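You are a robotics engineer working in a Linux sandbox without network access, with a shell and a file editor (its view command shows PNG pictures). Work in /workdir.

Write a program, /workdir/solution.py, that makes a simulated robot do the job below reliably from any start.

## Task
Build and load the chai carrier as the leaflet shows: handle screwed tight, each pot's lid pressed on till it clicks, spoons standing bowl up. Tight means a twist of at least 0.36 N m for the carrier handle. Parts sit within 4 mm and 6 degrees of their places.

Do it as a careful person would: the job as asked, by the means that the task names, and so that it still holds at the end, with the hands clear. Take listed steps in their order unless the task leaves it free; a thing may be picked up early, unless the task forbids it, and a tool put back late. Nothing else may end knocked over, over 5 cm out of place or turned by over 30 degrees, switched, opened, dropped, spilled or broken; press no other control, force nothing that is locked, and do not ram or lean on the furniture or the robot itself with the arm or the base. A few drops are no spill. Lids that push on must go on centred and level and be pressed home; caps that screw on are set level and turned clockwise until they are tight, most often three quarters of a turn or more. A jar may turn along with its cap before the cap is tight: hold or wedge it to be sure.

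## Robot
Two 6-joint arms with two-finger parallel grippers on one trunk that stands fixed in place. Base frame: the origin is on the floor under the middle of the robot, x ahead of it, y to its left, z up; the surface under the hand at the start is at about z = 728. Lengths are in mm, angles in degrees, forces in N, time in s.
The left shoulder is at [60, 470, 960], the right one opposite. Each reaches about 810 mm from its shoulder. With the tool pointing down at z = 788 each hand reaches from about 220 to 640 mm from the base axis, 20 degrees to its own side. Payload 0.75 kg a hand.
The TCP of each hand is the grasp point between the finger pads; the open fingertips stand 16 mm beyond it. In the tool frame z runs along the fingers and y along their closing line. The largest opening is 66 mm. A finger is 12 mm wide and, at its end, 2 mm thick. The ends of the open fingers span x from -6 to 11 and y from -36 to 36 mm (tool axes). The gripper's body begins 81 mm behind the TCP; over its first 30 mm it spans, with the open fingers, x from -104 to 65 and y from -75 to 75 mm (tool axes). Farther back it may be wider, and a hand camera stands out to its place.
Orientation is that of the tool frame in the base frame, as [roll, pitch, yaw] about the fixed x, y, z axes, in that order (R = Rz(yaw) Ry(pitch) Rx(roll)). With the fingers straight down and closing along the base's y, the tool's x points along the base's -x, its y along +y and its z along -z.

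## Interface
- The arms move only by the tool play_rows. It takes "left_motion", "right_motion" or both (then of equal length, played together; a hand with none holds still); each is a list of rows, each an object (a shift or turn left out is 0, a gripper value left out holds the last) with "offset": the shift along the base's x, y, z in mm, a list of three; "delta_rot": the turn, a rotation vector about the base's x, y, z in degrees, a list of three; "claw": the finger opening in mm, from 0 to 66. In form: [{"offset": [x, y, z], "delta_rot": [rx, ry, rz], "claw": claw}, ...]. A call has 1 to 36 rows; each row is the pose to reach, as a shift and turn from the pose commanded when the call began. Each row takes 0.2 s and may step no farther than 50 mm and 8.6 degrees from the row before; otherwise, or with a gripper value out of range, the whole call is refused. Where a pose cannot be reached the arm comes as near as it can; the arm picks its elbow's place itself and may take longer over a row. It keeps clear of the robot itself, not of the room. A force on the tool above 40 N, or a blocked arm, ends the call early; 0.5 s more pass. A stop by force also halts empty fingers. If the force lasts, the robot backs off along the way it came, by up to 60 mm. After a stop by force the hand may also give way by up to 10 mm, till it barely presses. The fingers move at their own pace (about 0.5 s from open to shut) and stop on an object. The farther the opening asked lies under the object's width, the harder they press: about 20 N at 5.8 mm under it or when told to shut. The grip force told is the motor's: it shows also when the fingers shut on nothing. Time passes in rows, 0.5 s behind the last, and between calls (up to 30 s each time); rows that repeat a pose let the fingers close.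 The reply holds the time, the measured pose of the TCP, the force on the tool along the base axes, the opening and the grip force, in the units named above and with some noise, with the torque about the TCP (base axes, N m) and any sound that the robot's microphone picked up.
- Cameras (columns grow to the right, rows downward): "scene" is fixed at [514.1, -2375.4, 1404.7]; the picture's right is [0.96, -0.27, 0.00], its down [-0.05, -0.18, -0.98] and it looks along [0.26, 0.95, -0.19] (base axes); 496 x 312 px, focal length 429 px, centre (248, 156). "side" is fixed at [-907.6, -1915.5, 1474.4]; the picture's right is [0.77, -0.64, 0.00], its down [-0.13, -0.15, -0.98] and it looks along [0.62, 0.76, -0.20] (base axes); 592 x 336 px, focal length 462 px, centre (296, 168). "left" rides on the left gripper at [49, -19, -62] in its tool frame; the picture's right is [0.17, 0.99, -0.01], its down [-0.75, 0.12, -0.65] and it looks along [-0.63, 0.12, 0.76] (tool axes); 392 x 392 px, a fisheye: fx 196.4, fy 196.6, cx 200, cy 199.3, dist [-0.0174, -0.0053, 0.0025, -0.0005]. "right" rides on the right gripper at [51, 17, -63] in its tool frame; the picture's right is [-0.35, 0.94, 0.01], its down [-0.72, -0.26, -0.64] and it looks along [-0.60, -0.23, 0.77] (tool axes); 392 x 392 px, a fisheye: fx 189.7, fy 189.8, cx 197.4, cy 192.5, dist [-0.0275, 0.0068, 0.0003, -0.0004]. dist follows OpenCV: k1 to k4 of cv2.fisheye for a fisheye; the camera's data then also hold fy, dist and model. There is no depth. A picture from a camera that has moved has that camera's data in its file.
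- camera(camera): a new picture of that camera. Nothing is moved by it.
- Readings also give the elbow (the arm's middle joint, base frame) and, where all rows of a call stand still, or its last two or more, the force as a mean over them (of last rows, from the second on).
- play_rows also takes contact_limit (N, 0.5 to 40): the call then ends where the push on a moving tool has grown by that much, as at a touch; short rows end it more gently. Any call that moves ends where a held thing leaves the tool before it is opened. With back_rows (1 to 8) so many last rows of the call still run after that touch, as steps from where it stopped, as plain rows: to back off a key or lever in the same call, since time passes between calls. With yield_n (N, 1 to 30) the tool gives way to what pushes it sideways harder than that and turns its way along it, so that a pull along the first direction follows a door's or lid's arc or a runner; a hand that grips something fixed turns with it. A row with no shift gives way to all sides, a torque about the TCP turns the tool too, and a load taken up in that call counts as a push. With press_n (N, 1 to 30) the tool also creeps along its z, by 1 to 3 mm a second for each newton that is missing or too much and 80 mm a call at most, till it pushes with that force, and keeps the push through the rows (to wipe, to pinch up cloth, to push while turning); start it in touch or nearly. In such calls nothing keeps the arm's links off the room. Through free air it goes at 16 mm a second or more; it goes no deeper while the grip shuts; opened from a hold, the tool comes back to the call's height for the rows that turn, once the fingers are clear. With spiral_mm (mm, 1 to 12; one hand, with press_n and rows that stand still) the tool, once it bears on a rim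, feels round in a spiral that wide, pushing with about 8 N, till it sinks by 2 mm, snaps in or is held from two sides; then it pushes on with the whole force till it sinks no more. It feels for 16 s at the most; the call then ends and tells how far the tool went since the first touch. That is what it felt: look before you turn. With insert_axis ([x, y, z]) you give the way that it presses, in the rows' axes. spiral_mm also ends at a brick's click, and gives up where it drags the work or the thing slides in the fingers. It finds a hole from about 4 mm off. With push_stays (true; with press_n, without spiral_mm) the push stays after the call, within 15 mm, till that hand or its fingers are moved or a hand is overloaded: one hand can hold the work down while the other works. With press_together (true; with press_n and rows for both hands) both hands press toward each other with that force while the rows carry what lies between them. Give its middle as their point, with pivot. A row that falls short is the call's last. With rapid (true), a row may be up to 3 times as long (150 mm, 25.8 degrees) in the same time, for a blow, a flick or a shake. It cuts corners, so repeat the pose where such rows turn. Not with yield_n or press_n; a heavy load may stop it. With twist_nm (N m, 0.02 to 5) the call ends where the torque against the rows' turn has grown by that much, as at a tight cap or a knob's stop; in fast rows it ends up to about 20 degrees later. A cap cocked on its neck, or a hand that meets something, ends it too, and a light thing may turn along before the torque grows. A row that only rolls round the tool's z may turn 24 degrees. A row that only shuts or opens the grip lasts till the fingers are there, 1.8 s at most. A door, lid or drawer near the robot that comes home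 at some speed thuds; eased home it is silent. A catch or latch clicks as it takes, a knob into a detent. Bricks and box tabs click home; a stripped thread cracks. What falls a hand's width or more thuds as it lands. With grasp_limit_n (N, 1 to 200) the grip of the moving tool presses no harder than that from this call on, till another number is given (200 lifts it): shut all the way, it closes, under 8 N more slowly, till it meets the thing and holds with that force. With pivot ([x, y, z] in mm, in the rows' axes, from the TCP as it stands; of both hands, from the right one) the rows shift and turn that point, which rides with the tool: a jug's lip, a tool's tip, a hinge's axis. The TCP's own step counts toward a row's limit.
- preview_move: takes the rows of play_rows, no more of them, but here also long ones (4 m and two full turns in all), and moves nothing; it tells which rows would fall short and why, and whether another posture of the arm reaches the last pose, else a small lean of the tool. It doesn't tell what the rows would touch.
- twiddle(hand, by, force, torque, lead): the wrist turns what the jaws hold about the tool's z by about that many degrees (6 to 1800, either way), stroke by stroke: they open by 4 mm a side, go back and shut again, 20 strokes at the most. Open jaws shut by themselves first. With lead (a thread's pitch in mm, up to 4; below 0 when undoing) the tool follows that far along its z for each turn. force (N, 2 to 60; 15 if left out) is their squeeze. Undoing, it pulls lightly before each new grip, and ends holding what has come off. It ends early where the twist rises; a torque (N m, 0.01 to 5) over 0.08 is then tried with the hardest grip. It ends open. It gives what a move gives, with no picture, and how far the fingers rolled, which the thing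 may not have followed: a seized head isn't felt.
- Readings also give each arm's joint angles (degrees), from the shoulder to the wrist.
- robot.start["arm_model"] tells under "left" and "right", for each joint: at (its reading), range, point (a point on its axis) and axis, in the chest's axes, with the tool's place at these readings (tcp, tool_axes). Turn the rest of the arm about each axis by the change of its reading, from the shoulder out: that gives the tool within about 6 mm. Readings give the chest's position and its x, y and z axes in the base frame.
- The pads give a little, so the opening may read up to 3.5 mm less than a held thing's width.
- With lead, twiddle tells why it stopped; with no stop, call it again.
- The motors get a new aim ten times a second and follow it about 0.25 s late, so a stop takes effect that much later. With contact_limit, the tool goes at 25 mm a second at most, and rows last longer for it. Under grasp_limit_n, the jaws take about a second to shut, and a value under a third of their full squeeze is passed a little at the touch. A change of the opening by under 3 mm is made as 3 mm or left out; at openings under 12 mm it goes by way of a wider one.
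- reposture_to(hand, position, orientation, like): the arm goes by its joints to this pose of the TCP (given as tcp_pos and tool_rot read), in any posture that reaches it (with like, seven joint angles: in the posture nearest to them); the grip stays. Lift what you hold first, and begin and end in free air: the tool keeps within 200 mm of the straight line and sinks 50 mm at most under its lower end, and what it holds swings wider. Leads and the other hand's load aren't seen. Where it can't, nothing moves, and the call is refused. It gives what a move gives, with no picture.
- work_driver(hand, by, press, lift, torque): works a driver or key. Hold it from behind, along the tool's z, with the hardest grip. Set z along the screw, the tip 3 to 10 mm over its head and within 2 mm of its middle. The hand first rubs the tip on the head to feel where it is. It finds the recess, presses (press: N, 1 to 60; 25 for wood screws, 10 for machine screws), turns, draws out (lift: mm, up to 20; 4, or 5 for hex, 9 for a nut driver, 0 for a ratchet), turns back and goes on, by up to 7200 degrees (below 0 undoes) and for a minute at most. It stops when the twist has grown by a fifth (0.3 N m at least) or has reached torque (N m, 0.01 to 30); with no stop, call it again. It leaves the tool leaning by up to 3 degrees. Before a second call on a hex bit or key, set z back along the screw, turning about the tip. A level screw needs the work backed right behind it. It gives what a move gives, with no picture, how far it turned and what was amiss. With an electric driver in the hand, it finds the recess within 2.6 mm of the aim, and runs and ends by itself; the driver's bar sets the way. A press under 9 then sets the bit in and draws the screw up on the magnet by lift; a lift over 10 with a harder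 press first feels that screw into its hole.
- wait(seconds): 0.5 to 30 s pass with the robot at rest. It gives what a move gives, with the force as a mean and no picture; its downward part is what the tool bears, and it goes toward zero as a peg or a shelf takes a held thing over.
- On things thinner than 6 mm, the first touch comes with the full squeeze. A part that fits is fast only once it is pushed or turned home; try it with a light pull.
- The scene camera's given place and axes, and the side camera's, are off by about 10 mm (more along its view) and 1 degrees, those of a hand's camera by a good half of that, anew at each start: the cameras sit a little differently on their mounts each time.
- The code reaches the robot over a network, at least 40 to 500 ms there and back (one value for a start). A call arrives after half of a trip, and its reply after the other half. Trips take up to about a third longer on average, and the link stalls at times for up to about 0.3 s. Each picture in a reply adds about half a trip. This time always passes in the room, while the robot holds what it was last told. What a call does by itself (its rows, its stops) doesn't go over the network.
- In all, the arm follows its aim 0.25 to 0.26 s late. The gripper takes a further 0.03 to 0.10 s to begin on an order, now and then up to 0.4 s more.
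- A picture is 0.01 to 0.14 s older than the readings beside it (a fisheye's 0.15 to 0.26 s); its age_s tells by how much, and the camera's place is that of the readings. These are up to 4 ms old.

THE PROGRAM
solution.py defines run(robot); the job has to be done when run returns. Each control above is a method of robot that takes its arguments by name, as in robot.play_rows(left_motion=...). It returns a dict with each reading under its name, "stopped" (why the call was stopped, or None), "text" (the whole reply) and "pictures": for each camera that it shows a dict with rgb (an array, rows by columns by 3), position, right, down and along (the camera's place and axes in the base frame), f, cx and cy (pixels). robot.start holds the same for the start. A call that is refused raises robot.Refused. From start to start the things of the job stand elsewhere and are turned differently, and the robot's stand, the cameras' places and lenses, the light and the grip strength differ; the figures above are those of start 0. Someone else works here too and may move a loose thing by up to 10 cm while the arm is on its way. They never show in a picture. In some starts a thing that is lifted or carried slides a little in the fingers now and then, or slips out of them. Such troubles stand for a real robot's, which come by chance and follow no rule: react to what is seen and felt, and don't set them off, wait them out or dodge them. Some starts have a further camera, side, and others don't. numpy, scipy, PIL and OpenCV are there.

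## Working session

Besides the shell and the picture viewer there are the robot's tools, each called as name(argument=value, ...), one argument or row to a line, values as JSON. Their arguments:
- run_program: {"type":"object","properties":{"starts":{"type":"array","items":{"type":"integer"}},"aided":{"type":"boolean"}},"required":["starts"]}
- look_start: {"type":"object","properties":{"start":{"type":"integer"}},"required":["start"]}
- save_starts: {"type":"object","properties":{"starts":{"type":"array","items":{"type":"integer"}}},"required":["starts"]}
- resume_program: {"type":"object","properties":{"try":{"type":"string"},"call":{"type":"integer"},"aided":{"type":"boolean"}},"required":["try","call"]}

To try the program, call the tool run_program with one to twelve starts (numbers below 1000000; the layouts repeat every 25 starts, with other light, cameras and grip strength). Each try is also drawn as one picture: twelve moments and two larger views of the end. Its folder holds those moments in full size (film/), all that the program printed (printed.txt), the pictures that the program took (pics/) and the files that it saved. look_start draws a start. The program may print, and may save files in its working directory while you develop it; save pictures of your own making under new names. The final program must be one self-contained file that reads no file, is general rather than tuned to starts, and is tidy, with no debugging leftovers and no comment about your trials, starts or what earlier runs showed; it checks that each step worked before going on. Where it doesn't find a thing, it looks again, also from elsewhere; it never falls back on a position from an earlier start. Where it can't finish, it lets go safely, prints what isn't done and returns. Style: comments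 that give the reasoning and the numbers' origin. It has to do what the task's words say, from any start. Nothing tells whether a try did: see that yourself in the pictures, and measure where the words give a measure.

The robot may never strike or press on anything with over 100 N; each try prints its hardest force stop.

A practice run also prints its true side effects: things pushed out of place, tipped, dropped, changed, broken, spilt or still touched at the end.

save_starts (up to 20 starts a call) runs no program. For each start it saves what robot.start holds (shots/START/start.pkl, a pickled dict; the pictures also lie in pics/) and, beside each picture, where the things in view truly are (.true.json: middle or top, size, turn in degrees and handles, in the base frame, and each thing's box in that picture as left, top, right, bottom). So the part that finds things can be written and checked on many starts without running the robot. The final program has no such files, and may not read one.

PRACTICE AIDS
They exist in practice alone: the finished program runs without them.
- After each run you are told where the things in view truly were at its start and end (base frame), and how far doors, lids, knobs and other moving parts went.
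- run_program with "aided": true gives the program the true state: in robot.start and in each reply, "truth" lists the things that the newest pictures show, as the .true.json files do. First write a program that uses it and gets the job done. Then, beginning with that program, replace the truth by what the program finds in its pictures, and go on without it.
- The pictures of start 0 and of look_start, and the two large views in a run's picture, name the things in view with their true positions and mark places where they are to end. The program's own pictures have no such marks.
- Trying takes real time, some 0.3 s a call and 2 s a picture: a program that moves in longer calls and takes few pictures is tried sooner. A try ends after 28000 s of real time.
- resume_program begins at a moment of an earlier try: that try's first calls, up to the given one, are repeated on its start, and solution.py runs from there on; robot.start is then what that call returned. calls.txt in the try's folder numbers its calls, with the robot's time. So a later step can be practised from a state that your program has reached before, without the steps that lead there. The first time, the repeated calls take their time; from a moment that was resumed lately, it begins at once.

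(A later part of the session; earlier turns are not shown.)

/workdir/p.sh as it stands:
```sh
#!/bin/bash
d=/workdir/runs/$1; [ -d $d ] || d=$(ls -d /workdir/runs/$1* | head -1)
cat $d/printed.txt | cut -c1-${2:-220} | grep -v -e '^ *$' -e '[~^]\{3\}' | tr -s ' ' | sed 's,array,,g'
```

```bash
cd /workdir; cat src/dev.py; cat tools/off.py; cat src/50_room.py
```

```text
# ---------------- development only ----------------
import pickle, time, traceback, sys, io
np.set_printoptions(precision=1, suppress=True, linewidth=220)
DEV = {'views': [], 'calls': 0, 'log': [], 'truth': {}, 'clock': 0, 'rec': []}
def _fmt(a): return round(float(a), 2) if isinstance(a, (float, np.floating)) else a
def note(*a): print(f"[{DEV['calls']}/{len(DEV['views'])}]", *map(_fmt, a))
def record(tag, *a): DEV['rec'].append((tag, DEV['calls'], len(DEV['views']), a))
class Spy:
    def __init__(s, robot): s._r = robot; s.start = robot.start; s.Refused = robot.Refused
    def __getattr__(s, name):
        f = getattr(s._r, name)
        def call(**kw):
            r = f(**kw); DEV['calls'] += 1
            DEV.update({k: v for k, v in r.items() if k.endswith(('_tcp_pos', '_grip_force'))})
            if 'truth' in r:
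                for t in r['truth']:
                    old = [o for o in DEV['truth'] if o['name'] == t['name'] and all(norm(np.subtract(o['centre'], n['centre'])) > 9 for n in r['truth'] if n['name'] == t['name'])]
                    d = [round(norm(np.subtract(DEV[a + '_tcp_pos'], t['centre']))) for a in ('left', 'right')]
                    held = any(DEV[a + '_grip_force'] > 5 and k < (130 + 120 * ('slide_carrier' in [f.name for f in traceback.extract_stack()])) for a, k in zip(('left', 'right'), d))
                    if old and not held and not ('spoon' in t['name'] and t['tilt'] < 8 and min(d) < 50) and 'slide_carrier' not in [f.name for f in traceback.extract_stack()] and not DEV.get('quiet') and all(norm(np.subtract(o['centre'], t['centre'])) > 9 for o in DEV['truth'] if o['name'] == t['name']):
                        note('!!MOVED', t['name'], old[0]['centre'], t['centre'], t['tilt'], 'hands', d)
                DEV['truth'] = r['truth']
            DEV['clock'] = r.get('clock', DEV['clock'])
            DEV['log'].append((DEV['calls'], name, kw, {k: v for k, v in r.items() if k not in ('pictures',)}))
            extra = {k: v for k, v in r.items() if not k.startswith(('left_', 'right_', 'chest', 'head', 'left joints', 'right joints')) and k not in ('text', 'truth', 'pictures', 'clock', 'taken', 'stops so far') and v}
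            if extra: note('   robot says', extra)
            return r
        return call
_look = Arm.look
def _devlook(self):
    v = _look(self); v.index = len(DEV['views']); v.truth = DEV['truth']; v.call = DEV['calls']; c = copy.copy(v); c.rgb = cv2.imencode('.png', v.rgb)[1]; c.clear = cv2.imencode('.png', v.clear)[1]; DEV['views'].append(c); return v
Arm.look = _devlook
_follow = Arm.follow
def _devfollow(self, path, **o):
    q0 = self.q.copy(); r = _follow(self, path, **o)
    record('follow', self.side, q0, np.array(path), self.q.copy(), self.aim(), self.sense.copy(), self.command_known, r, getattr(self.held, 'name', None)); return r
Arm.follow = _devfollow
def feel(a): return np.r_[a.reply[a.side + '_wrist_force']], 100 * np.r_[a.reply[a.side + '_torque']], a.width, a.reply[a.side + '_grip_force']
View.__getstate__ = lambda s: {k: v for k, v in s.__dict__.items() if k != 'tone'}
class _P(pickle.Pickler):
    def persistent_id(s, o):
        if isinstance(o, Spy): return 'ROBOT'
        if isinstance(o, type) and globals().get(o.__name__) is o and o.__module__ == Arm.__module__: return o.__name__
def dump(name, obj):
    with open(name, 'wb') as f: _P(f).dump(obj)
def load(name, robot=None):
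    class U(pickle.Unpickler):
        def persistent_load(s, pid): return robot if pid == 'ROBOT' else globals()[pid]
    return U(open(name, 'rb')).load()
RESUME = None
DEV['step'] = 0
def checkpoint(room):
    dump(f'ck_{DEV["step"]}.pkl', (DEV['calls'], room)); note('CHECKPOINT', DEV['step'], 'clock', DEV['clock']); DEV['step'] += 1
    if DEV['step'] > DEV.get('last', 99): raise SystemExit
def resume(robot, room, steps):
    if not RESUME: return room, steps
    DEV['calls'], room = load(f'/workdir/runs/{RESUME[0]}/ck_{RESUME[1]}.pkl', robot); DEV['step'] = RESUME[1] + 1
    if isinstance(room, tuple): room = room[0]; room.homes = {'rest': room.rest_home, 'base': room.base_home}; room.wanted = dict(STOCK, rest=1); room.in_work = None
    for t in room.things: t.shape = SHAPES[t.kind]
    if len(room.arms) > 1: room.arms[1].partner, room.arms[0].partner = room.arms
    room.facing = getattr(room, 'facing', 0.)
    LAST_STEPS[:] = LAST_STEPS[max(0, DEV['step'] - len(steps)):]
    return room, steps[DEV['step']:]
def rel(name, spot=None):
    "true pose relative to the base"
    b = true('base')
    if not b: return None
    b = b[0]; B = shift([*b['centre'][:2], b['foot_top_z'][0]]) @ turn(2, wrap(b['yaw'] + 90, 180) - 90)
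    r = [(apply(inv(B), t['centre'])[:2], t['foot_top_z'][0] - b['foot_top_z'][0], t['tilt']) for t in true(name) if t['name'].endswith(name)]
    return [x for x in r if spot is None or norm(x[0] - np.array(spot)[:2]) < 30]
def stock_errors(room):
    out = []
    for t in room.things:
        T = [x for x in DEV['truth'] if x['name'].endswith(t.kind) and (t.name == t.kind or t.name.split()[0] in x['name'])]
        e = min([norm((t.middle - x['centre'])[:2]) for x in T], default=0)
        if e > 10: out.append((t.name, t.middle, round(e)))
    return out
def true(name): return [t for t in DEV['truth'] if name in t['name']]
def tsay(name): return [(t['centre'], t['yaw'], t['tilt']) for t in true(name)]
_run = run
def run(robot):
    t0 = time.time(); DEV['truth'] = robot.start.get('truth', {})
    if RESUME: Room.__init__ = lambda *a: None
    try: _run(Spy(robot))
    except SystemExit: pass
    except Exception: print(traceback.format_exc())
    finally:
        dump('views.pkl', DEV['views']); dump('log.pkl', DEV['log']); dump('rec.pkl', DEV['rec'])
        import resource; print('real', round(time.time() - t0), 'MB', resource.getrusage(0).ru_maxrss // 1000, 'cpu', round(time.process_time())); print(' ' * 3000)
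import glob,sys,types,time,os
from common import *
np.set_printoptions(precision=2,suppress=True,linewidth=220)
for f in sorted(glob.glob('/workdir/src/[0-9]*.py')): exec(compile(open(f).read(),f,'exec'))
class FakeRobot:
    def __init__(s,d): s.start=d
def over(view,outs=(),k=3,crop=None,mask=False,gamma=1):
    im=np.uint8((np.asarray(view.rgb)/255.)**gamma*255)
    if mask is not False:
        m=view.clear if mask is True else mask
        im=im.copy();im[(cv2.dilate(m,np.ones((3,3)))-m)>0]=(0,0,255)
    im=cv2.resize(im,None,fx=k,fy=k,interpolation=cv2.INTER_CUBIC)
    for o,col in zip(outs,[(0,255,0),(255,0,255),(0,255,255),(255,255,0)]*20):
        for u in view.project(np.asarray(o)[:,:3]): cv2.circle(im,tuple(np.int32(((u+.5)*k-.5)*8)),8,col,-1,cv2.LINE_AA,3)
    if crop is not None:
        c=np.int32(view.project(np.asarray(crop[0],float))*k);h=int(crop[1]*k);im=np.pad(im,((h,h),(h,h),(0,0)));c=np.clip(c,0,392*k).astype(int);im=im[c[1]:c[1]+2*h,c[0]:c[0]+2*h]
    return im[::-1,::-1]
exec(compile(open('/workdir/src/dev.py').read(),'/workdir/src/dev.py','exec'))
np.set_printoptions(precision=2,suppress=True,linewidth=220)
def rd(run,name):
    r=load(glob.glob(f'/workdir/runs/{run}')[0]+f'/{name}.pkl')
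    if name=='views':
        for v in r:
            if v.rgb.ndim<3: v.rgb=cv2.imdecode(v.rgb,-1);v.clear=cv2.imdecode(v.clear,-1)
    return r
def pin(view,at,half,n=400,outs=(),gamma=1,up=Z):
    "virtual pinhole picture looking at a point, +-half mm wide there"
    at=np.asarray(at,float);d=unit(at-view.eye);r=unit(np.cross(d,up));dn=np.cross(d,r)
    u,v=np.meshgrid(*[np.linspace(-half,half,n)]*2)
    px=view.project(at+u[...,None]*r+v[...,None]*dn)
    im=cv2.remap(view.rgb,np.float32(px),None,cv2.INTER_CUBIC);im=np.uint8((im/255.)**gamma*255)
    for o,col in zip(outs,[(0,255,0),(255,0,255),(0,255,255),(255,255,0)]*20):
        P=np.asarray(o)[:,:3]-view.eye;P=P/(P@d)[:,None]*norm(at-view.eye)
        for a,b in zip(P@r,P@dn): cv2.circle(im,(int((a/half+1)/2*(n-1)*8),int((b/half+1)/2*(n-1)*8)),8,col,-1,cv2.LINE_AA,3)
    return im
def wire(piece,n=8):
    h=ConvexHull(piece);E=set()
    for s,nb,eq in zip(h.simplices,h.neighbors,h.equations):
        for k in range(3):
            if eq[:3]@h.equations[nb[k]][:3]<.999: E.add(tuple(sorted(np.delete(s,k))))
    return np.vstack([np.linspace(piece[a],piece[b],n) for a,b in E])
def surveys(pat='0[01][923]_start*'):
    return sorted([d.split('/')[-2] for d in glob.glob(f'/workdir/runs/{pat}/ck_sur.pkl')],key=lambda d:int(d.split('start')[1]))
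def sur(d):
    V=rd(d,'views');_,(room,plate,G)=rd(d,'ck_sur');DEV['truth']=V[-1].truth;return V,room,plate,G
def get(run,k):
    _,room=rd(run,f'ck_{k}')
    for t in room.things: t.shape=SHAPES[t.kind]
    return room
# --------------------------------------------------------------------------------------
# What stands where, and ways through it.
# --------------------------------------------------------------------------------------
# The rest of the hand in tool axes, as convex pieces (from the task's figures and from
# pictures of one hand by the other): the fingers' rail, the wrist, the bracket on its back.
HAND_BODY = [box((-30, 25), (-75, 75), (-76, -102)), box((-32, 28), (-30, 30), (-100, -215)),
             box((-115, -30), (-23, 23), (-88, -137))]
CAMERA_BODY = box((-14, 14), (-14, 14), (3, -20))  # in the camera's axes
# The robot's own deck, where rows are cut short: it ends at x = 180 and z = 840, and bears the arms' feet.
DECK = np.vstack([rod([x, -600, 820], [x, 600, 820], 21, 15) for x in (160, 125)]
                 + [rod([100, y, 860], [60, y, 990], 70, 45) for y in (-470, 470)])
# A way leaves each of its ends by one of these steps aside, and then by one of the rises.
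SIDESTEPS = [0 * Z, *[far * heading(angle) + 15 * Z for far in (35, 75) for angle in range(0, 360, 45)]]
KEPT_LEVEL = ("pot", "plate")  # one would spill, the other swing in the fingers
RISES = (0, 50, 100, 160, 220)
RESERVE = 2.5  # room that a plan leaves, since a grip never comes out quite as planned


def hand_pieces(arm):
    return HAND_BODY + [apply(arm.told_mount, CAMERA_BODY)]


def clearance(poses, pieces, obstacles, floor=-np.inf):
    """Least gap between the convex pieces, at each of the poses, and the spheres or the
    floor. Gaps over 30 mm are not told apart."""
    if len(poses) > 300:  # in lots, to spare memory
        return np.concatenate([clearance(lot, pieces, obstacles, floor)
                               for lot in np.array_split(poses, len(poses) // 300 + 1)])
    gap = np.full(len(poses), 30.0)
    for piece in pieces if len(poses) else []:
        corners = apply(poses, piece)
        gap = np.minimum(gap, corners[..., 2].min(1) - floor)
        reach = obstacles[:, 3:] + 30
        near = obstacles[np.all((obstacles[:, :3] + reach > corners.min((0, 1)))
                                & (obstacles[:, :3] - reach < corners.max((0, 1))), 1)]
        apart = cdist(corners.mean(1), near[:, :3]) - near[:, 3] - norm(piece - piece.mean(0)).max()
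        i, j = np.nonzero(apart < gap[:, None])
        local = np.einsum("nij,ni->nj", poses[i, :3, :3], near[j, :3] - origin(poses)[i])
        faces = faces_of(piece)
        np.minimum.at(gap, i, (local @ faces[:, :3].T + faces[:, 3]).max(1) - near[j, 3])
    return gap


class Room:
    """The table and everything on it, as spheres that the hands keep away from."""

    def __init__(self, robot):
        self.arms = [Arm(robot, "left"), Arm(robot, "right")]
        self.arms[1].partner, self.arms[0].partner = self.arms
        self.table = TABLE_ABOUT
        # Till the table has been surveyed, nothing goes lower than the tallest part stands.
        self.floor = TABLE_ABOUT + 160
        self.centre = None  # the spot of the table where the ring plate lay
        self.facing = 0.0  # the way from there to the back of the table
        self.ground = None  # the sides of the patch of table that the parts stood on
        self.things, self.fixtures = [], [DECK]
        self.wanted = dict(STOCK)  # how many of each thing there have to be
        self.homes = {}  # where the things stood that are moved only for a while
        self.in_work = None  # the thing that was handled last
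        self.failed = []  # tool poses at which something went wrong
        self.reserve = RESERVE

    def all(self, name):
        return [thing for thing in self.things if thing.name == name]

    def one(self, name):
        if not self.all(name):
            raise Trouble(f"the {name} is nowhere to be seen")
        return self.all(name)[0]

    def loose(self, name):
        return [thing for thing in self.all(name) if thing.seat is None]

    def carrier(self):
        return [thing for thing in self.things if thing.seat is not None or thing.kind == "base"]

    def top_of_carrier(self):
        return self.one("plate" if any(thing.kind == "plate" for thing in self.carrier()) else "base")

    def on_table(self, ahead, aside):
        """Spots so far from the centre toward the back of the table, and so far to its left."""
        return apply(shift(self.centre) @ turn(2, self.facing), box(ahead, aside, [0]))

    def nearest_arm(self, point):
        return min(self.arms, key=lambda arm: norm(origin(arm.shoulder) - point))

    def resting(self, but=None):
        return [thing for thing in self.things if thing not in (but, *[arm.held for arm in self.arms])]

    def obstacles(self, ignore=()):
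        return np.vstack([t.spheres() for t in self.resting() if t not in ignore] + self.fixtures)

    def body_of(self, arm):
        """An arm's hand, forearm and load, as an obstacle to the other arm."""
        wrist = apply(arm.pose, -HAND * Z)
        hand = [(a + b) / 2 for piece in hand_pieces(arm) for i, a in enumerate(piece) for b in piece[i:]]
        parts = [spheres(apply(arm.pose, np.vstack(finger_pieces(arm.width) + hand)), 12),
                 rod(apply(arm.pose, -70 * Z), wrist, 35, 25), rod(wrist, arm.reply[arm.side + "_elbow"], 45, 40)]
        if arm.held:
            arm.held.pose = arm.pose @ arm.in_hand
            parts.append(arm.held.spheres())
        return np.vstack(parts)

    def home(self, arm):
        """Out to the arm's own side, high over the table and out of the other's way."""
        return arm.solve(aimed(origin(arm.nominal) + [300, -60 * arm.sign, 110 if arm.held else 50], -12 * arm.sign, 10))[0]

    def raised(self, arm, q, rise):
        """The way straight up from a posture, drawn in toward the shoulder where it must be."""
        pose = arm.true_pose(q)
        for back in (0, 0.3, 0.6, 1.0) if rise else ():
            path = arm.straight(shift(rise * (Z - back * heading(arm.outward(origin(pose))))) @ pose, q, 20)
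            if path is not None:
                return path
        return []

    def route(self, arm, goal):
        """Motor angles that lead to a posture without touching anything, or None."""
        pieces = finger_pieces(arm.width) + hand_pieces(arm)
        if arm.held:
            pieces += [apply(arm.in_hand, piece) for piece in arm.held.shape.pieces]
        ends, other = arm.true_pose(np.array([arm.q, goal])), self.body_of(arm.partner)
        other[:, 3] += max(clearance(ends, pieces, other).min() - 12, 0)  # a wide berth, if the ends allow
        obstacles = np.vstack([self.obstacles(), other])
        end_gaps = clearance(ends, pieces, obstacles, self.floor)
        if end_gaps[1] < -3:
            return None
        # Should these sag on a long way, their far edges drop by up to 80 and 40 mm.
        far = arm.held and np.abs(goal - arm.q).max() > 25
        wanted_rise = {"plate": 160, "rest": 100}.get(arm.held.kind, 0) if far else 0

        def lack(path):
            """How much of its safe distance a path lacks at the worst; 1 is a touch."""
            path = np.array(path)
            poses = arm.true_pose(np.vstack([path, (path[1:] + path[:-1]) / 2]))
            if np.abs(np.diff(path, axis=0)).max(initial=0) > 31 or self.spills(arm, poses):
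                return np.inf
            # 22 mm allows for sag and cut corners; near the ends, what they leave will do.
            away = cdist(origin(poses), origin(ends))
            need = np.minimum(22, (np.minimum(end_gaps - 2, 10) + 0.12 * np.maximum(away - 40, 0)).min(1))
            # Away from the ends, stay over the glasses too: one may have been moved.
            aside = cdist(origin(poses)[:, :2], origin(ends)[:, :2]).min(1)
            floor = np.maximum(self.floor, self.table + 80 * (aside > 80))
            return max(0, ((need - clearance(poses, pieces, obstacles, floor)) / np.maximum(need, 5)).max())

        def exits(q, steps):
            """The best way out to each height."""
            legs = [[q] + leg for step in steps
                    for leg in [arm.straight(shift(step) @ arm.true_pose(q), q, 12)] if leg]
            legs = [leg for leg in legs if lack(leg) < 0.6] or [[q]]
            return [min((leg + self.raised(arm, leg[-1], rise) for leg in legs), key=lack) for rise in RISES]

        # A detour leads in a wider arc round the shoulder, or by the arm's parking place.
        direct = self.sweep(arm, arm.q, goal)
        middle = arm.true_pose(direct[len(direct) // 2])
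        wide, ok = arm.solve(shift(np.outer((70, 130), Z) + 70 * heading(arm.outward(origin(middle)))) @ middle)
        best = (0.6, None)
        for steps, *via in ([SIDESTEPS[:1]], [SIDESTEPS], *[[SIDESTEPS, q] for q in (self.home(arm), *wide[ok])]):
            if not via:
                lasts = exits(goal, steps)
                pairs = [(first, last[::-1], min(up, down)) for up, first in zip(RISES, exits(arm.q, steps))
                         for down, last in zip(RISES, lasts)]
            for path, last, rise in sorted(pairs, key=lambda pair: len(pair[0] + pair[1])):
                for q in via + last[:1]:
                    path = path + self.sweep(arm, path[-1], q)
                path = path + last[1:]
                best = min(best, (max(lack(path), (wanted_rise - rise) / 300), path[1:]), key=lambda pair: pair[0])
                if best[0] < 0.1:
                    return best[1]
        note('tight route', best[0])  #DEV
        return best[1]

    def spills(self, arm, poses):
        return arm.held and arm.held.kind in KEPT_LEVEL and \
            lean(poses @ arm.in_hand).max() > lean(arm.pose @ arm.in_hand) + 12

    def sweep(self, arm, start, goal):
        """Evenly from one posture to another, with what is held kept level if it has to be."""
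        count = int(np.max(np.abs(goal - start) / [3.5, 3.5, 4.5, 7, 6, 7])) + 1
        path = np.linspace(start, goal, count + 1)[1:]
        if arm.held and arm.held.kind in KEPT_LEVEL and not arm.held.toppled:
            ups = np.linspace(*axis_of(arm.true_pose(np.array([start, goal])) @ arm.in_hand), count + 1)[1:]
            for q, up in zip(path, unit(ups)):
                wrist = arm.true_pose(q) @ shift(-HAND * Z)
                righting = np.degrees(np.cross(axis_of(wrist @ arm.in_hand), up)) @ wrist[:3, :3]
                upright, ok = arm.solve(wrist @ twist(np.r_[0, 0, 0, righting]) @ shift(HAND * Z))
                if ok:
                    q[:] = upright
        return list(path)

    def travel(self, arm, goal):
        path = self.route(arm, goal)
        if path is None:
            self.failed.append(arm.true_pose(goal))
            raise Trouble(f"no free way for the {arm.side} arm")
        arm.extra_trail *= 0.7
        stopped = arm.follow(path)
        if stopped:
            raise Trouble(f"the {arm.side} arm was stopped on its way: {stopped}")
        miss = untwist(inv(arm.true_pose(goal)) @ arm.pose)
        arm.command_known &= norm(miss[:3]) < 6 and norm(miss[3:]) < 1  # what friction can explain
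        arm.fix_command()
        if norm(origin(arm.pose) - origin(arm.true_pose(goal))) > 14:
            raise Trouble(f"the {arm.side} arm is held up at {origin(arm.pose).round()}")

    def is_parked(self, arm):
        return norm(origin(arm.pose) - origin(arm.true_pose(self.home(arm)))) < 30

    def park(self, arm):
        if not self.is_parked(arm):
            self.travel(arm, self.home(arm))

    def look_at(self, arm, point, swing=0, tilt=5, away=210):
        """Take a picture of a spot, from about `away` with the least tilt that the arm can
        reach; steeper if the deck would hide it. Gives it in a list, empty if there is no way."""
        if arm not in self.arms:
            return []
        if not arm.partner.held:
            self.park(arm.partner)
        for more in (0, 50, 100):
            tilts = np.r_[tilt:62:4.0, tilt - 4:-25:-4.0]
            q, ok = arm.solve(aimed(point, arm.outward(point) + swing, tilts)
                              @ shift(np.outer(away + more + tilts, [0.08, 0, -1])))
            in_sight = ok & past_deck(origin(arm.true_pose(q) @ arm.mount), point - 40 * X)
            for goal in q[in_sight if in_sight.any() else ok][:4:3]:
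                pose, pieces = arm.true_pose(goal[None]), finger_pieces(arm.width) + hand_pieces(arm)
                obstacles = np.vstack([self.obstacles(), self.body_of(arm.partner) + [0, 0, 0, 18]])
                if clearance(pose, pieces, obstacles, self.floor) > 12 and self.route(arm, goal) is not None:
                    try:
                        self.travel(arm, goal)
                    except Trouble as trouble:  # a picture from where it has got to may do as well
                        print(f"On the way to look: {trouble}.")
                    return [arm.look()]
        return []
```

```bash
cd /workdir; ./p.sh 083_start7035 220 | awk '/CHECKPOINT 15/,0' | head -120
```

```text
[692/118] CHECKPOINT 15 clock 1480.6
[694/118] PLAN spoon left True 3.37 48.76 49.0 [ 3. 5.1 75.4] [413.5 102.8 748.1]
[697/119] seen spoon 1.34 [ 0.2 0.1 0.1 -0.2 0.4 1.2]
[700/119] at [ 1.5 -0. 0.3 -0.1 0.3 0.2]
[701/119] width 4.6 [ 0.3 0.2 0.2 -0.3 0.3 -0.1]
[703/120] hold spoon 0.84 77 [ 0.8 0.4 0.1 0. 1.6 -1. ] 4.6
[706/121] hold spoon 0.96 75 [ 0.1 -1.1 0.6 -0. 0.1 1.5] 4.6
[706/121] carrier 0.66 250 [ 0.6 -0.6 0.9 -0.1 -0.1 -0.1]
[708/121] near [ 2.2 -0.9 7.3] [ 7. -3.4 -5.6]
[708/121] enter None [ 2.2 -0.9 7.3] [ 7. -3.4 -5.6]
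[708/121] down False [ 2.2 -0.9 34.3] None
[711/122] hold spoon 0.78 73 [ 0.9 -0.1 -0.1 0. -6.3 0.9] 4.6
[711/122] carrier 0.66 254 [-0.4 0.4 1.3 -0. 0. -0.1]
[713/123] hold spoon 0.96 73 [-0.1 -0.1 0.2 -0. -0.2 -0.1] 4.6
[713/123] carrier 0.7 262 [ 0.2 -0.2 0.7 -0.1 -0.1 0.1]
[715/123] near [-0.4 0.4 2. ] [-15.5 9.9 0.8]
[715/123] over [-0.4 0.4 2. ]
[716/123] enter None [ 1. -1.2 -5.8] [ 2.2 -1.3 3.6]
[717/123] down False [ 1.1 -2.4 20. ] None
[720/124] hold spoon 0.89 73 [ 0. -0.1 -0.1 0. 0.6 -0. ] 4.6
[720/124] carrier 0.73 268 [-0.4 0.5 0.9 -0. -0. -0. ]
[722/124] near [0.4 0.1 1.3] [ 1.8 -1.2 2.9]
[725/124] over [ 0.4 -0.3 3.3]
[726/124] enter None [-0.3 0.3 -6.9] [-5.9 3.7 3.9]
[727/124] down False [ 0.3 -1.2 19.8] None
[730/125] hold spoon 0.88 73 [ 0.3 -0. 0.1 0. 0.3 0.2] 4.6
[730/125] carrier 0.75 221 [ 0.9 -0.3 0.4 -0.1 -0. -0. ]
[732/125] near [ 1.3 -0.4 4.3] [ 1.9 -1.7 4.5]
[735/125] over [-0.8 0.7 3.7]
[736/125] enter None [ 0.2 0.3 -6.7] [1.4 0.8 3.1]
[737/125] down False [-0.3 -3.2 19.4] None
[740/126] hold spoon 0.9 74 [ 0.4 0.4 -0.2 -0. 1.7 -0.3] 4.6
[740/126] carrier 0.73 226 [-0.2 0.2 0.8 -0.1 -0. 0. ]
[742/126] near [-0.1 1. 1.9] [-2.9 1.6 1.9]
[745/126] over [0.7 0.4 3.3]
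[746/126] enter None [ 1.7 0.5 -6. ] [ 2.5 -2.2 3.8]
[747/126] down False [ 2.1 -1.5 18.8] None
[750/127] hold spoon 0.74 72 [ 0.2 0.5 -0.1 0. 0.5 -0.6] 4.6
[750/127] carrier 0.73 221 [-0.1 -0.1 0.8 -0.1 -0. -0. ]
[752/127] near [-0.2 -0.6 2.4] [0.7 0.4 3.8]
[754/127] over [-0.5 0.1 2.6]
[755/127] enter None [ 0.5 -0.4 -7.2] [-3.5 2.5 2. ]
[756/127] down False [ 0.7 -2.9 18.6] None
[759/128] hold spoon 0.77 73 [ 0.2 0.3 -0.1 0. 0.4 -0.2] 4.6
[759/128] carrier 0.67 262 [-0.4 -0. 1.1 -0. 0. -0. ]
[761/128] near [1.1 0.2 3.7] [ 0.9 -0.9 3.1]
[764/128] over [-0.4 0.5 2.1]
[765/128] enter None [-0.6 -0.1 -8.9] [ 8.9 -4. 6.9]
[766/128] down False [-2.4 -3.2 17.1] None
[769/129] hold spoon 0.74 75 [ 0.8 0.1 0.2 -0. 1.9 0.1] 4.6
[769/129] carrier 0.67 260 [-0.2 -0. 1.4 0. 0. -0. ]
[770/129] near [ 0.3 -0.3 3.1] [ 0.5 -1. 3.4]
[770/129] over [ 0.3 -0.3 3.1]
[771/129] enter None [ 0.9 -0.5 -5.8] [ 3.5 -2.1 3.4]
[773/129] down False [-1.9 -5.3 12.1] None
[776/130] hold spoon 0.74 73 [-2.3 -0. 0.5 -0.1 9.3 0.6] 4.6
[776/130] carrier 0.71 248 [ 0.5 -0.3 1. -0.1 0.1 0.1]
[778/131] hold spoon 0.73 73 [-0. 0. -0.1 -0. -0. 0. ] 4.6
[778/131] carrier 0.64 195 [ 0.3 0.2 0.8 -0.1 -0.1 -0.1]
[780/131] near [ 0.3 -0. 3.1] [-14.5 8. 2.6]
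[780/131] over [ 0.3 -0. 3.1]
[781/131] enter None [ 1. -1.3 -5.8] [-10.3 5.4 3.6]
[783/131] down True [-0.5 2. -2.9] None
[786/132] carrier 0.51 254 [ 0. 0.1 1.1 0.1 0. -0.1]
[786/132] INSPECT spoon 0.68 0.79 0.56 [-2.5 -3. -0.1] 2.9 None
[786/132] spoon shows 0.57
[786/132] CHECKPOINT 16 clock 1656.7
[789/132] PLAN spoon right True 0.76 13.23 12.5 [ 0.3 0. 87.3] [299.5 79.7 748.1]
[791/133] seen spoon 1.48 [-1.3 -0. -0.1 -0.3 -1.6 3. ]
[794/133] at [ 0.8 0.3 0.9 0.3 0. -0.3]
[795/133] width 4.6 [ 0.6 -0.1 1.1 0.2 0.1 -0.2]
[797/134] hold spoon 1.0 66 [-0. 0.5 -0. 0.1 0.4 -1.6] 4.6
[797/134] SKIRT
[801/135] hold spoon 0.95 64 [-0. 0. -0. 0. 0. 0.5] 4.3
[801/135] carrier 0.81 207 [-0.7 0.5 0.5 0.1 0. -0. ]
[803/135] near [-0.2 -0.1 0.8] [ 8. 21.3 -1.7]
[805/135] over [0.4 0.1 3.8]
[806/135] enter None [-0.1 0.2 -7.8] [2.4 3.2 4.6]
[808/135] down True [-0.8 -0.5 -2.5] None
[811/136] carrier 0.86 187 [-0.6 -0.3 0.8 -0. 0. -0. ]
[811/136] INSPECT spoon 1.24 1.26 0.53 [-0.1 1. -3.9] 1.52 None
[811/136] spoon shows 1.22
[811/136] CHECKPOINT 17 clock 1709.9
[811/136] PUSH left 2.22 22.96 178.51 0.06 14.0 -130.0 [ 0.9 83. 5.1]
[819/136] towed [ 2. -5.5 -1.4 0.4 0.1 0.3] [] []
[823/137] carrier 0.84 287 [-5.3 -1.2 0.9 0.1 -0. 3.8]
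[823/137] PUSH left 1.85 27.13 133.23 -3.5 42.0 -60.0 [18.4 85.5 2.6]
[830/137] towed [ 3.3 0.7 -2.4 0.2 0.3 0.1] [] []
[835/138] carrier 0.87 293 [-3.2 -2.1 0.8 0.2 -0. 0.3]
[835/138] PUSH left 0.89 18.86 89.07 -3.74 28.0 -70.0 [24.7 88. 2. ]
[841/138] towed [-4.1 0.2 -1.1 -0.2 -0.2 -0.2] [] []
[846/139] carrier 0.89 288 [-0.8 -1. 0.5 0.2 0.1 -0.7]
[846/139] PUSH left 0.94 6.96 43.89 -3.18 28.0 -70.0 [20.1 87.8 2. ]
[852/139] towed [ 3.2 -0.8 1.7 0.2 0.1 -0.7] [] []
[857/140] carrier 0.87 289 [-4.3 0.1 0.6 0.2 0.1 1.8]
[858/140] PLAN rest left True 1.45 12.0 12.0 [-89. -23.4 19.3] [348.2 88. 733.3]
[860/141] seen rest 2.14 [-0. -0.3 -0.7 -0. -0. -0.2]
[862/141] at [-0.2 0.4 -0.5 0. 0. 0. ]
[863/141] width 11.1 [-1. 2.3 -0.4 -0.6 0.1 0.1]
[865/142] hold rest 0.86 99 [-1.9 -0.1 0.7 -0.1 -0.6 0.2] 11.1
[868/143] hold rest 0.83 87 [ 0. -0.2 4. 0.2 -5.1 0.9] 10.8
[870/143] put [ 1. -0.8 -0.5]
[873/144] seen rest 2.0 [ 2. -0.6 -0.2 0. 0. 0. ]
[873/144] CHECKPOINT 18 clock 1854.8
[880/147] carrier 0.82 270 [ 0.3 0.5 0.4 0. 0.1 -0.1]
[880/147] carrier 0.91 261 [-0.2 -0.1 0.4 0.1 -0. 0.1]
[880/147] carrier 0.91 296 [ 0.1 -0.3 0.3 0.1 -0. -0. ]
[880/147] BOWL 3 3 0.78 [-8.1 -3.7] None
Trouble with the spoons' lean checked: the spoon's bowl is not seen.
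[880/147] TROUBLE Trouble at right_spoons>bowl_offset
[885/148] carrier 0.87 278 [-0.4 -0.4 0.6 0.1 0.1 0.1]
[891/151] looked again []
[897/154] carrier 0.81 270 [ 0.4 0.7 0.4 -0. 0.1 -0.1]
[897/154] carrier 0.9 262 [ 0.1 -0.3 0.4 0.1 -0. 0. ]
[897/154] carrier 0.91 293 [ 0. -0.1 0.4 0.1 -0. -0. ]
[897/154] BOWL 3 3 0.78 [-5.2 -0. ] None
Trouble with the spoons' lean checked: the spoon's bowl is not seen.
[897/154] TROUBLE Trouble at right_spoons>bowl_offset
[902/155] carrier 0.87 284 [-0.4 -0.1 0.4 0.2 0.1 0.1]
[944/175] looked again []
```

```bash
cd /workdir; cat src/70_skills.py
```

```text
# --------------------------------------------------------------------------------------
# Taking and placing.
# --------------------------------------------------------------------------------------
# Between flat pads a thing can slide down, or swing about the closing line. A swing that is
# tried may be off by half the step to the next; a spoon's thin tip needs the finest steps.
# Once a spoon has slid till its bowl's neck is between the pads, it also sways toward one of them.
SLIPS = box((0, 6, 13), (0, 7, -7, 15, -15, 24, -24), [0])  # slide, swing, sway
SPOON_SLIPS = np.vstack([box([0], np.arange(-21, 22, 1.5), [0]), box((4, 8, 12, 16), (0, 2, -2), [0]),
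                         box([0], np.arange(-9, 10, 3), (2, -2, 4, -4, 6, -6))])
# How many more points of the outline a wrong lean may fit by chance: most for what is seen end on.
SLIP_TOLLS = {"sleeve": 16, "lid": 10, "spoon": 10}


def pose_in_fingers(room, view, thing, guess):
    """The best Fit of a held thing. One view tells a lean poorly, and things seldom slip; so
    a slip counts only if clearly more of the outline fits with it, and less of it misses."""
    pads = view.tool @ shift([2.5, 0, 10 * (thing.kind not in ROUND)])
    slips, rarity, down, slack, reaches = SLIPS, (0.15, 0.15, 0), -Z, (4, 0.8, 4, 1.5, 5, 1.5), (6, 4, 3, 2, 2)
    if thing.kind == "handle":  # held at the very tips, it can slide only along its stem
        down, slack, reaches = -axis_of(guess)[2] * axis_of(guess), (1.5, 1, 1, 3, 8, 3), (10, 7, 5, 3, 2, 2)
        slips = np.vstack([slips, box((-3, -6), [0], [0])])  # upward too, once it has landed on the stud's tip
    if thing.kind == "spoon":  # only its tip tells a slip; from steep fingers, a slide looks like a slight swing
        slips, rarity = SPOON_SLIPS if view.sees(origin(guess)) else [], (1 if lean(view.tool) < 140 else 20, 0.15, 1.5)
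        slack, reaches, view = (0.7, 0.7, 0.7, 0.7, 1, 10), (3, 2, 2), copy.copy(view)
        for hole in [*apply(room.one("block").pose, BLOCK_HOLES + 30 * Z), *apply(room.one("plate").pose, SPOON_HOLES)]:
            view.clear = view.clear & 1 - view.cover(ring(hole, 4.5, 8)[:, :3], 1)  # a hole looks like that tip

    def fitted(slide, swing, sway, slack, toll):
        start = shift(slide * down) @ pads @ turn(1, swing) @ turn(0, sway) @ inv(pads) @ guess
        fit = Fit(thing.shape.outline, start, [view], slack, reaches, about=pads)
        score = (fit.share - 0.55) * fit.count  # a right pose has a share of 0.8, a wrong one 0.3
        if thing.kind == "spoon":  # its stem has to show up to the tip, and not beyond
            clearly = stands_out(view, apply(fit.pose, np.outer([3, 6, 9, 12, -7, -10, -13], Z)))[0]
            score += 30 * (clearly[:4].mean() - clearly[4:].min())
        return score - toll, fit

    fits = [fitted(0, 0, 0, (2, 0.8, 2, 0.1, 0.1, 0.1) if thing.kind in ROUND else slack, 0)]
    fits += [fitted(*slip, slack, SLIP_TOLLS.get(thing.kind, 4) + np.abs(slip) @ rarity) for slip in slips]
    return max(fits, key=lambda pair: pair[0])[1]


def check_hold(room, arm):
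    """Look how the thing sits in the fingers, and give the picture."""
    view, thing = arm.look(), arm.held
    record('prior', view.index, thing.name, view.tool @ arm.in_hand)  #DEV
    fit = pose_in_fingers(room, view, thing, view.tool @ arm.in_hand)
    note('hold', thing.name, fit.share, fit.count, untwist(inv(view.tool) @ fit.pose @ inv(arm.in_hand)), arm.width)  #DEV
    if fit.share > 0.4 and thing.kind != "rest":  # that one may sag: the table will right it
        arm.in_hand = inv(view.tool) @ fit.pose
    thing.pose = view.tool @ arm.in_hand
    record('hold', view.index, thing.name, thing.pose)  #DEV
    return view


def look_closely(room, arm, thing):
    """Make sure that a thing is where it is thought to be, and measure it anew."""
    views, slack, about = [arm.look()], None, None
    if thing.stands_in_hole:  # the block shows its place better than the thin spoon does
        block = room.one("block")
        found = refit(block, views, room.resting())
        if found.merit > 1:
            for standing in [spoon for spoon in room.loose("spoon") if spoon.stands_in_hole] + [block]:
                standing.pose = found.pose @ inv(block.pose) @ standing.pose
        slack, about = (0.3, 0.3, 0.3, 1.2, 1.2, 8), apply(thing.pose, 20 * Z)
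    if thing.toppled and thing.kind in ROUND:  # seen end on, it hardly shows how it is turned
        slack = (8, 8, 1, 0.5, 0.5, 1.5)
    plain = Thing(thing.kind, thing.pose)  # of any colour, since it may be in the hand's shadow
    found = refit(plain, views, room.resting(thing), slack, about)
    if found.merit < 1.4 and not thing.stands_in_hole:
        found = refit_widely(plain, views, room.resting(thing))
    note('seen', thing.name, found.merit, untwist(shift(-thing.middle) @ found.pose @ inv(thing.pose) @ shift(thing.middle)))  #DEV
    record('seen', views[0].index, thing.name, found.pose)  #DEV
    if found.merit < 1:
        raise Trouble(f"the {thing.name} is not where it should be")
    thing.pose = found.pose


def get_ready(room, plan):
    room.in_work = plan.thing
    if plan.cost == np.inf:
        room.reserve = max(room.reserve - 1.75, -1)  # next time, less room will do
        raise Trouble(f"no hand can get at the {plan.thing.name}")
    if not plan.arm.partner.held:
        room.park(plan.arm.partner)
    plan.arm.grip(plan.opening)


def reach_for(arm, thing, goal):
    """The last stretch of the open fingers' way to a grip."""
    arm.settle(goal @ shift(-36 * Z), within=1.5)
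    arm.move(goal, step=8)
    arm.settle(goal, within=1.2, tries=2)
    note('at', untwist(inv(goal) @ arm.pose))  #DEV
    if norm(origin(arm.pose) - origin(goal)) > 7:
        raise Trouble(f"the fingers met something on their way to the {thing.name}")


def grasp(room, plan):
    """Go to a thing, look once more, and close the fingers on it."""
    get_ready(room, plan)
    thing, arm, grip = plan.thing, plan.arm, plan.grip
    note('PLAN', thing.name, arm.side, plan.final, plan.cost, 180 - lean(thing.pose @ grip), 180 - lean(plan.target @ grip), origin(grip), origin(plan.target))  #DEV
    room.travel(arm, arm.solve(thing.pose @ grip @ shift(-BACK * Z))[0])
    look_closely(room, arm, thing)
    reach_for(arm, thing, thing.pose @ grip)
    # Tips that snap shut just short of a glass's middle shoot it away; so they feel for its 56 mm first.
    if plan.by_tips and arm.grip(49, grasp_limit_n=6) < 52:
        raise Trouble("the fingers' tips slide off the glass")
    if plan.by_tips: note('gentle', *feel(arm))  #DEV
    width = arm.grip(0, grasp_limit_n=12 if plan.by_tips else 200)
    note('width', width, untwist(inv(thing.pose @ grip) @ arm.pose))  #DEV
    if not max(plan.width - 5.5, 1.5) < width < plan.width + 5:
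        raise Trouble(f"the fingers closed to {width} mm on the {thing.name}")
    arm.held, arm.held_width, arm.in_hand = thing, width, inv(arm.pose) @ thing.pose
    arm.taken_from, arm.taken_at = thing.pose, arm.pose
    arm.in_hand[1, 3] = inv(plan.grip)[1, 3]  # the fingers have centred it


def pushing(arm, force):
    """The change of the motors' aims that makes the hand push with a force."""
    slope = slopes_of(lambda q: origin(arm.true_pose(q)), arm.q)[1]
    return np.degrees(np.degrees(force @ slope) / 1000 / JOINT_STIFFNESS)


def enter(arm, rim):
    """Lower what is held through the pose at which it meets the rim of its seat. Where it
    lands on the rim, feel round in widening circles with a light push till it sinks. Not so
    with a spoon: its tip would stick, and it would only swing in the fingers."""
    radii = {"spoon": (), "lid": (1.2, 2.2, 3.2)}.get(arm.held.kind, (1.0, 1.8, 2.6, 3.5, 4.5))
    arm.settle(shift(3.5 * Z) @ rim, within=0.6, tries=2)
    note('near', origin(arm.pose) - origin(rim), *feel(arm)[:1])  #DEV
    if radii or (origin(arm.pose) - origin(rim))[2] < 6.5:  # a spoon that has landed already is not pushed on
        arm.settle(shift(3.5 * Z) @ rim, within=0.6, tries=3)
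        note('over', origin(arm.pose) - origin(rim))  #DEV
        arm.move(shift(-6.5 * Z) @ rim, step=2.5)
    for radius in (*radii, None):
        off = origin(arm.pose) - origin(rim)
        note('enter', radius, off, *feel(arm)[:1])  #DEV
        if off[2] < -3.8 or radius is None:
            break
        spots = np.vstack([radius * heading(np.arange(0, 361, 40) + 100 * radius), 0 * Z])
        arm.follow(arm.solve(shift(spots + off[2] * Z) @ rim)[0], effort=pushing(arm, -4 * Z))
    if off[2] > 0:  # it met the rim early, so it hangs that much lower than was thought
        arm.in_hand = inv(arm.pose) @ shift(-(off[2] + 1) * Z) @ arm.pose @ arm.in_hand
    elif off[2] > -3.8 and not radii:  # a tip that lands late is nearer along the camera's line of sight
        sight = unit(origin(arm.mount) - origin(arm.in_hand))
        arm.in_hand = shift(-(off[2] + 0.2) * sight / max(arm.pose[2, :3] @ sight, 0.5)) @ arm.in_hand
    # A spoon goes in freely, when the force reads 6 N at most. With more, it has given way in the fingers.
    return off[2] < -3.8 and (bool(radii) or arm.reply[arm.side + "_wrist_force"][2] < 12)


def lower(arm, goal, beyond=3.0):
    """Go down till what is held rests, a little at a time so that nothing is forced. Gives
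    how far above the goal the hand has stopped."""
    height = (origin(arm.pose) - origin(goal))[2]
    for aim in np.linspace(height, -beyond, int(abs(height) / 15) + 2)[1:]:
        arm.move(shift(aim * Z) @ goal, step=5)
        height = (origin(arm.pose) - origin(goal))[2]
        if height > aim + 6:
            break
    return height


def centre(arm, goal):
    """A glass or pot has up to 3 mm of play in its hole. Where the hand has strayed in setting
    it down, ease it up and set it down again, aiming off by as much."""
    aim = 0 * Z
    for _ in range(4):
        off = origin(arm.pose) - origin(goal)
        if norm(off[:2]) < 1:
            break
        aim = aim - 0.7 * off * [1, 1, 0]
        arm.move(shift(aim + (off[2] + 4) * Z) @ goal)
        arm.move(shift(aim + min(off[2] - 1.5, -1) * Z) @ goal, step=3)


# A spoon is let go once its tip is 5 mm into the socket, since the hand has no room lower down.
SPOON_SEAT, SPOON_SLIDE = 6.0, 8.0
THREAD_START = PLATE_SEAT + 5  # the handle drops this far onto the stud before it has to be turned
# How far above its seat a part meets the rim of the hole, the stud, or the pot.
ENTRY = {"glass": PLATE_SEAT - TRAY_FLOOR, "pot": PLATE_SEAT - TRAY_FLOOR, "spoon": PLATE_SEAT - SPOON_SEAT - SPOON_SLIDE,
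         "sleeve": STUD_TOP - TRAY_FLOOR, "handle": STUD_TOP - THREAD_START, "lid": 8}


def best_place(room, arm, targets, obstacles=None):
    """Which of the targets suits the way that the thing is held."""
    hold = copy.copy(GRIPS[arm.held.kind])
    hold.poses, hold.widths = inv(arm.in_hand)[None], np.array([arm.width])
    hold.openings = np.minimum(hold.widths + 12, WIDE_OPEN)
    costs = rate(room, arm, arm.held, hold, targets, room.obstacles() if obstacles is None else obstacles)[:, 0]
    if costs.min(initial=np.inf) == np.inf:
        raise Trouble(f"the {arm.held.name} cannot be placed as it is held")
    return targets[costs.argmin()]


def skirt_bar(room, arm, over):
    """Where the handle's bar points at a spoon's hole, it leaves the bowl only 6 mm. The spoon
    is then brought to the outside first, so that it does not catch on the bar in passing."""
    if apart(arm.pose @ arm.in_hand, over) > 60 and clearance(over[None], arm.held.shape.pieces, room.one("handle").spheres()) < 12:
        outward = heading(bearing(origin(over) - room.one("base").middle))
        q, ok = arm.solve(shift(16 * outward) @ over @ inv(arm.in_hand))
        if ok and room.route(arm, q) is not None:
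            note('SKIRT')  #DEV
            room.travel(arm, q)


def hover(room, arm, seats):
    """Bring what is held over its seat, and look at both till nothing is left to correct.
    Gives the seat, turned as suits the hand."""
    base, kind, seen = room.one("base"), arm.held.kind, False
    above = (ENTRY[kind] + (30 if kind == "spoon" else 14)) * Z  # its tip has to show clear of the hole
    aside = 0 * Z
    for _ in range(5):
        seat = inv(base.pose) @ best_place(room, arm, base.pose @ seats)
        seats = seats[axis_of(seats, 0) @ axis_of(seat, 0) > 0.8]
        over = base.pose @ shift(aside + above) @ seat
        if kind == "spoon":
            skirt_bar(room, arm, over)
        room.travel(arm, arm.solve(over @ inv(arm.in_hand))[0])
        view = check_hold(room, arm)
        seen |= locate_carrier(room, [view], origin(seat) + ENTRY[kind] * Z)
        record('carrier', view.index, room.top_of_carrier().name, room.top_of_carrier().pose)  #DEV
        left = untwist(inv(base.pose @ shift(above) @ seat) @ arm.held.pose)
        if seen and norm(left[:3]) < 8 and norm(left[3:]) < 5:
            return seat
        if aside.any() and not seen:
            raise Trouble("the carrier is not where it was")
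        aside = 35 * Z * (not seen)  # from higher up it hides less of the carrier
    raise Trouble(f"the {arm.held.name} does not keep still in the fingers")


def release(arm, wider=12):
    """Open a little and draw the fingers back, as far as the arm can."""
    if arm.held:
        arm.let_go()
    arm.grip(arm.width + wider)
    for back in (BACK, BACK * 0.7, BACK * 0.4):
        path = arm.straight(arm.pose @ shift(-back * Z), step=10)
        if path:
            arm.follow(path)
            break


def pick(room, plan):
    grasp(room, plan)
    plan.arm.move(shift(STROKE[plan.thing.kind] * Z) @ plan.arm.pose, step=10)
    check_hold(room, plan.arm)


# Where the hand aims at each try at a hole: twice where it is seen, then round about that.
# A spoon's tip has under 1 mm of play and cannot feel round, so it gets a finer pattern.
ROUND_ABOUT = np.array([0, 120, 240, 60, 180, 300])
AIMS = [0 * Z, 0 * Z, *(2.0 * heading(ROUND_ABOUT))]
SPOON_AIMS = [0 * Z] * 3 + [*(1.2 * heading(ROUND_ABOUT)), *(2.3 * heading(ROUND_ABOUT + 30))]


def put_down(room, arm, target):
    """Set what is held on the table, or a spoon back into its block."""
    thing = arm.held
    depth = 30 * (thing.kind == "spoon" and lean(target) < 20)
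    for aim in SPOON_AIMS if depth else AIMS[:1]:
        room.travel(arm, arm.solve(shift((depth + 20) * Z) @ target @ inv(arm.in_hand))[0])
        check_hold(room, arm)
        goal = shift(aim) @ target @ inv(arm.in_hand)
        down = (not depth or enter(arm, shift(depth * Z) @ goal)) and lower(arm, goal) < (12 if thing.kind == "rest" else 7)
        note('put', origin(arm.pose) - origin(goal))  #DEV
        if down:
            release(arm)
            thing.pose = target
            return look_closely(room, arm, thing)
        arm.move(shift(20 * Z) @ arm.pose, step=10)
    raise Trouble(f"something is in the way of the {thing.name}")


def make_room(room, thing, targets):
    """A plan that moves the loose part which keeps the hands from a thing, or None."""
    others = [other for other in room.things if other.kind in ROUND and other.seat is None and other is not thing]
    for other in sorted(others, key=lambda other: norm(other.middle - thing.middle))[:4]:
        room.things.remove(other)
        freed, obstacles = Plan(room, thing, targets, relay=True), room.obstacles()
        room.things.append(other)
        if freed.cost == np.inf:
            continue
        # It goes neither into that hand's way again, nor into the way that the carrier will slide.
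        taken = np.vstack([obstacles, rod(thing.middle, apply(thing.pose @ freed.grip, -HAND * Z), 80, 20),
                           rod(room.centre, origin(room.one("base").pose), 180, 20)])
        plan = Plan(room, other, (free_spots(room, other, taken)[:, None] @ ANY_TURN[::2]).reshape(-1, 4, 4))
        if plan.cost < np.inf:
            plan.final = False
            return plan


def draw_near(room, glass):
    """A plan that brings a glass in from the limit of the reach, just far enough for a proper grip."""
    arm = room.nearest_arm(glass.middle)
    far, way = combos((50, 90, 130), (0, 20, -20, 40, -40))
    spots = shift(-far[:, None] * heading(arm.outward(glass.middle) + way)) @ glass.pose
    spots = spots[clearance(spots, glass.shape.pieces, room.obstacles([glass])) > 10][:4]
    plan = Plan(room, glass, (spots[:, None] @ ANY_TURN).reshape(-1, 4, 4), [arm], grips=TIP_GRIPS)
    plan.final = False
    return plan


def fetch(room, thing, seats):
    """Take a part in a grip that suits one of the seats; if need be, by way of other spots, or
    after moving another. Gives the arm that holds it."""
    for _ in range(6):
        targets = room.one("base").pose @ seats
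        plan = Plan(room, thing, targets, relay=True)
        if plan.cost == np.inf:
            plan = make_room(room, thing, targets) or plan
        if not plan.can_take and thing.kind == "glass" and not thing.toppled:
            if rake_in(room, thing):
                continue
            plan = draw_near(room, thing)
        if plan.final:
            pick(room, plan)
            return plan.arm
        if plan.thing.stands_in_hole:
            spin = inv(thing.pose) @ plan.target
            grasp(room, plan)
            plan.arm.move(thing.pose @ spin @ inv(plan.arm.in_hand))
            release(plan.arm)
        else:
            pick(room, plan)
            put_down(room, plan.arm, plan.target)
    raise Trouble(f"no grip on the {thing.name} leads to its place")


def choose(room, name, targets):
    """Of like parts that suit the targets about equally, one from the right: the glasses'
    holes that are left for later are hard to reach from there. What cannot be got at waits
    till its neighbours are gone."""
    loose = room.loose(name)
    if not loose:
        raise Trouble(f"no loose {name} is to be seen")
    if len(loose) == 1:
        return loose[0]
    plans = [Plan(room, thing, targets) for thing in loose]
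    return min(plans, key=lambda plan: (not plan.can_take, min(plan.cost, 9) + plan.thing.middle[1] / 200)).thing


def seated_at(room, name, spot):
    return [thing for thing in room.all(name) if thing.seat is not None and norm(origin(thing.seat) - spot) < 10]


def on_stud(room, arm):
    """Whether the held handle has gone down over the stud. That takes a look: the hand sinks as
    far where the socket goes beside the stud, or where the handle slides up between the pads."""
    seen = locate_carrier(room, [check_hold(room, arm)], STUD_TOP * Z)
    off = apply(inv(room.one("base").pose), origin(arm.held.pose)) - THREAD_START * Z
    note('ON STUD', seen, off)  #DEV
    return seen and norm(off[:2]) < 6 and off[2] < ENTRY["handle"] / 2


def insert(room, name, spot):
    """Fetch a part and lower it into its seat at a spot of the carrier."""
    if seated_at(room, name, spot):
        return
    slide = SPOON_SLIDE * Z * (name == "spoon")
    seats = shift(spot + slide) @ ANY_TURN
    thing = choose(room, name, room.one("base").pose @ seats)
    arm = fetch(room, thing, seats)
    for aim in SPOON_AIMS if name == "spoon" else AIMS:
        seat = hover(room, arm, seats)
        goal = shift(aim) @ room.one("base").pose @ seat @ inv(arm.in_hand)
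        rim = shift(ENTRY[thing.kind] * Z) @ goal
        arm.heard = ""
        home = enter(arm, rim)
        if home and thing.kind == "lid":
            press_on(arm)
        elif home:
            beyond = 0.5 if thing.kind == "spoon" else 3
            home = lower(arm, goal, beyond) < max(4, 0.2 * ENTRY[thing.kind])
        if home and thing.kind == "handle":
            home = on_stud(room, arm)
        if home and thing.kind in ("glass", "pot", "lid"):
            centre(arm, goal)
        note('down', home, origin(arm.pose) - origin(goal), rel(thing.kind, spot))  #DEV
        if home:
            thing.seat = shift(-slide) @ seat
            release(arm)
            return inspect(room, thing, [arm.look()])
        arm.move(shift(14 * Z) @ rim, step=8)
    raise Trouble(f"the {thing.name} does not go into its place")


def press_on(arm):
    """Press a lid ever harder till it snaps home, which takes 25 N at most."""
    def snapped():
        return "snap" in arm.heard or "click" in arm.heard

    start = arm.pose
    for force in range(6, 43, 4):  # the joints' friction takes up part of it
        note('press', force, origin(arm.pose) - origin(start), *feel(arm)[:2])  #DEV
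        if snapped() or arm.reply[arm.side + "_wrist_force"][2] > 33:  # the robot stops at 40
            break
        arm.follow([arm.q], effort=pushing(arm, -force * Z))
    arm.guess_command()  # ease off outright: a hard push may have reset the command unannounced
    arm.fix_command()
    note('eased', origin(arm.pose) - origin(start), *feel(arm)[:2])  #DEV
    if not snapped():
        arm.move(shift(25 * Z) @ start, step=8)
        raise Trouble(f"the {arm.held.name} does not click home")


def spoon_shows(room, spoon, views):
    """How clearly a spoon is seen to stand in its hole: about 1.2 if it does, 0.4 if not."""
    foot = origin(spoon.pose)
    return spoon_at(foot, views, room.resting(spoon)).merit * np.max(stems(views, patch(foot, 3), room.table))


def inspect(room, thing, views):
    """Make sure that a part which was felt to go home also sits in its seat, within the
    task's 4 mm and 6 degrees. One that is seen out of it, or is not seen from elsewhere
    either, counts as loose again."""
    locate_carrier(room, views, origin(thing.seat))
    thing.pose = room.one("base").pose @ thing.seat
    seated = refit(thing, views, room.resting(), (0.5, 0.5, 0.5, 0.3, 0.3, 10), reaches=(3, 2))
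    found = refit(thing, views, room.resting(), (5, 5, 5, 4, 4, 10))
    note('INSPECT', thing.name, seated.merit, found.merit, found.in_view, found.middle - thing.middle, lean(found.pose), rel(thing.kind, origin(thing.seat)))  #DEV
    record('seen', views[0].index, thing.name, found.pose)  #DEV
    astray = found.merit > max(1.4, 2 * seated.merit) and (norm(found.middle - thing.middle) > 4 or lean(found.pose) > 6)
    if thing.kind == "spoon":  # it topples unless it is in its hole, so it only has to show
        note('spoon shows', spoon_shows(room, thing, views))  #DEV
        astray = spoon_shows(room, thing, views) < 0.55 and spoon_shows(room, thing, look_round(room, thing.middle)) < 0.6
    elif thing.kind != "lid" and max(found.merit, seated.merit) < 1.1:  # a lid's click is proof enough
        astray = refit_widely(thing, look_round(room, thing.middle), room.resting()).merit < 1
    if astray:
        thing.pose, thing.seat = found.pose, None
        raise Trouble(f"the {thing.name} does not sit in its place")
```

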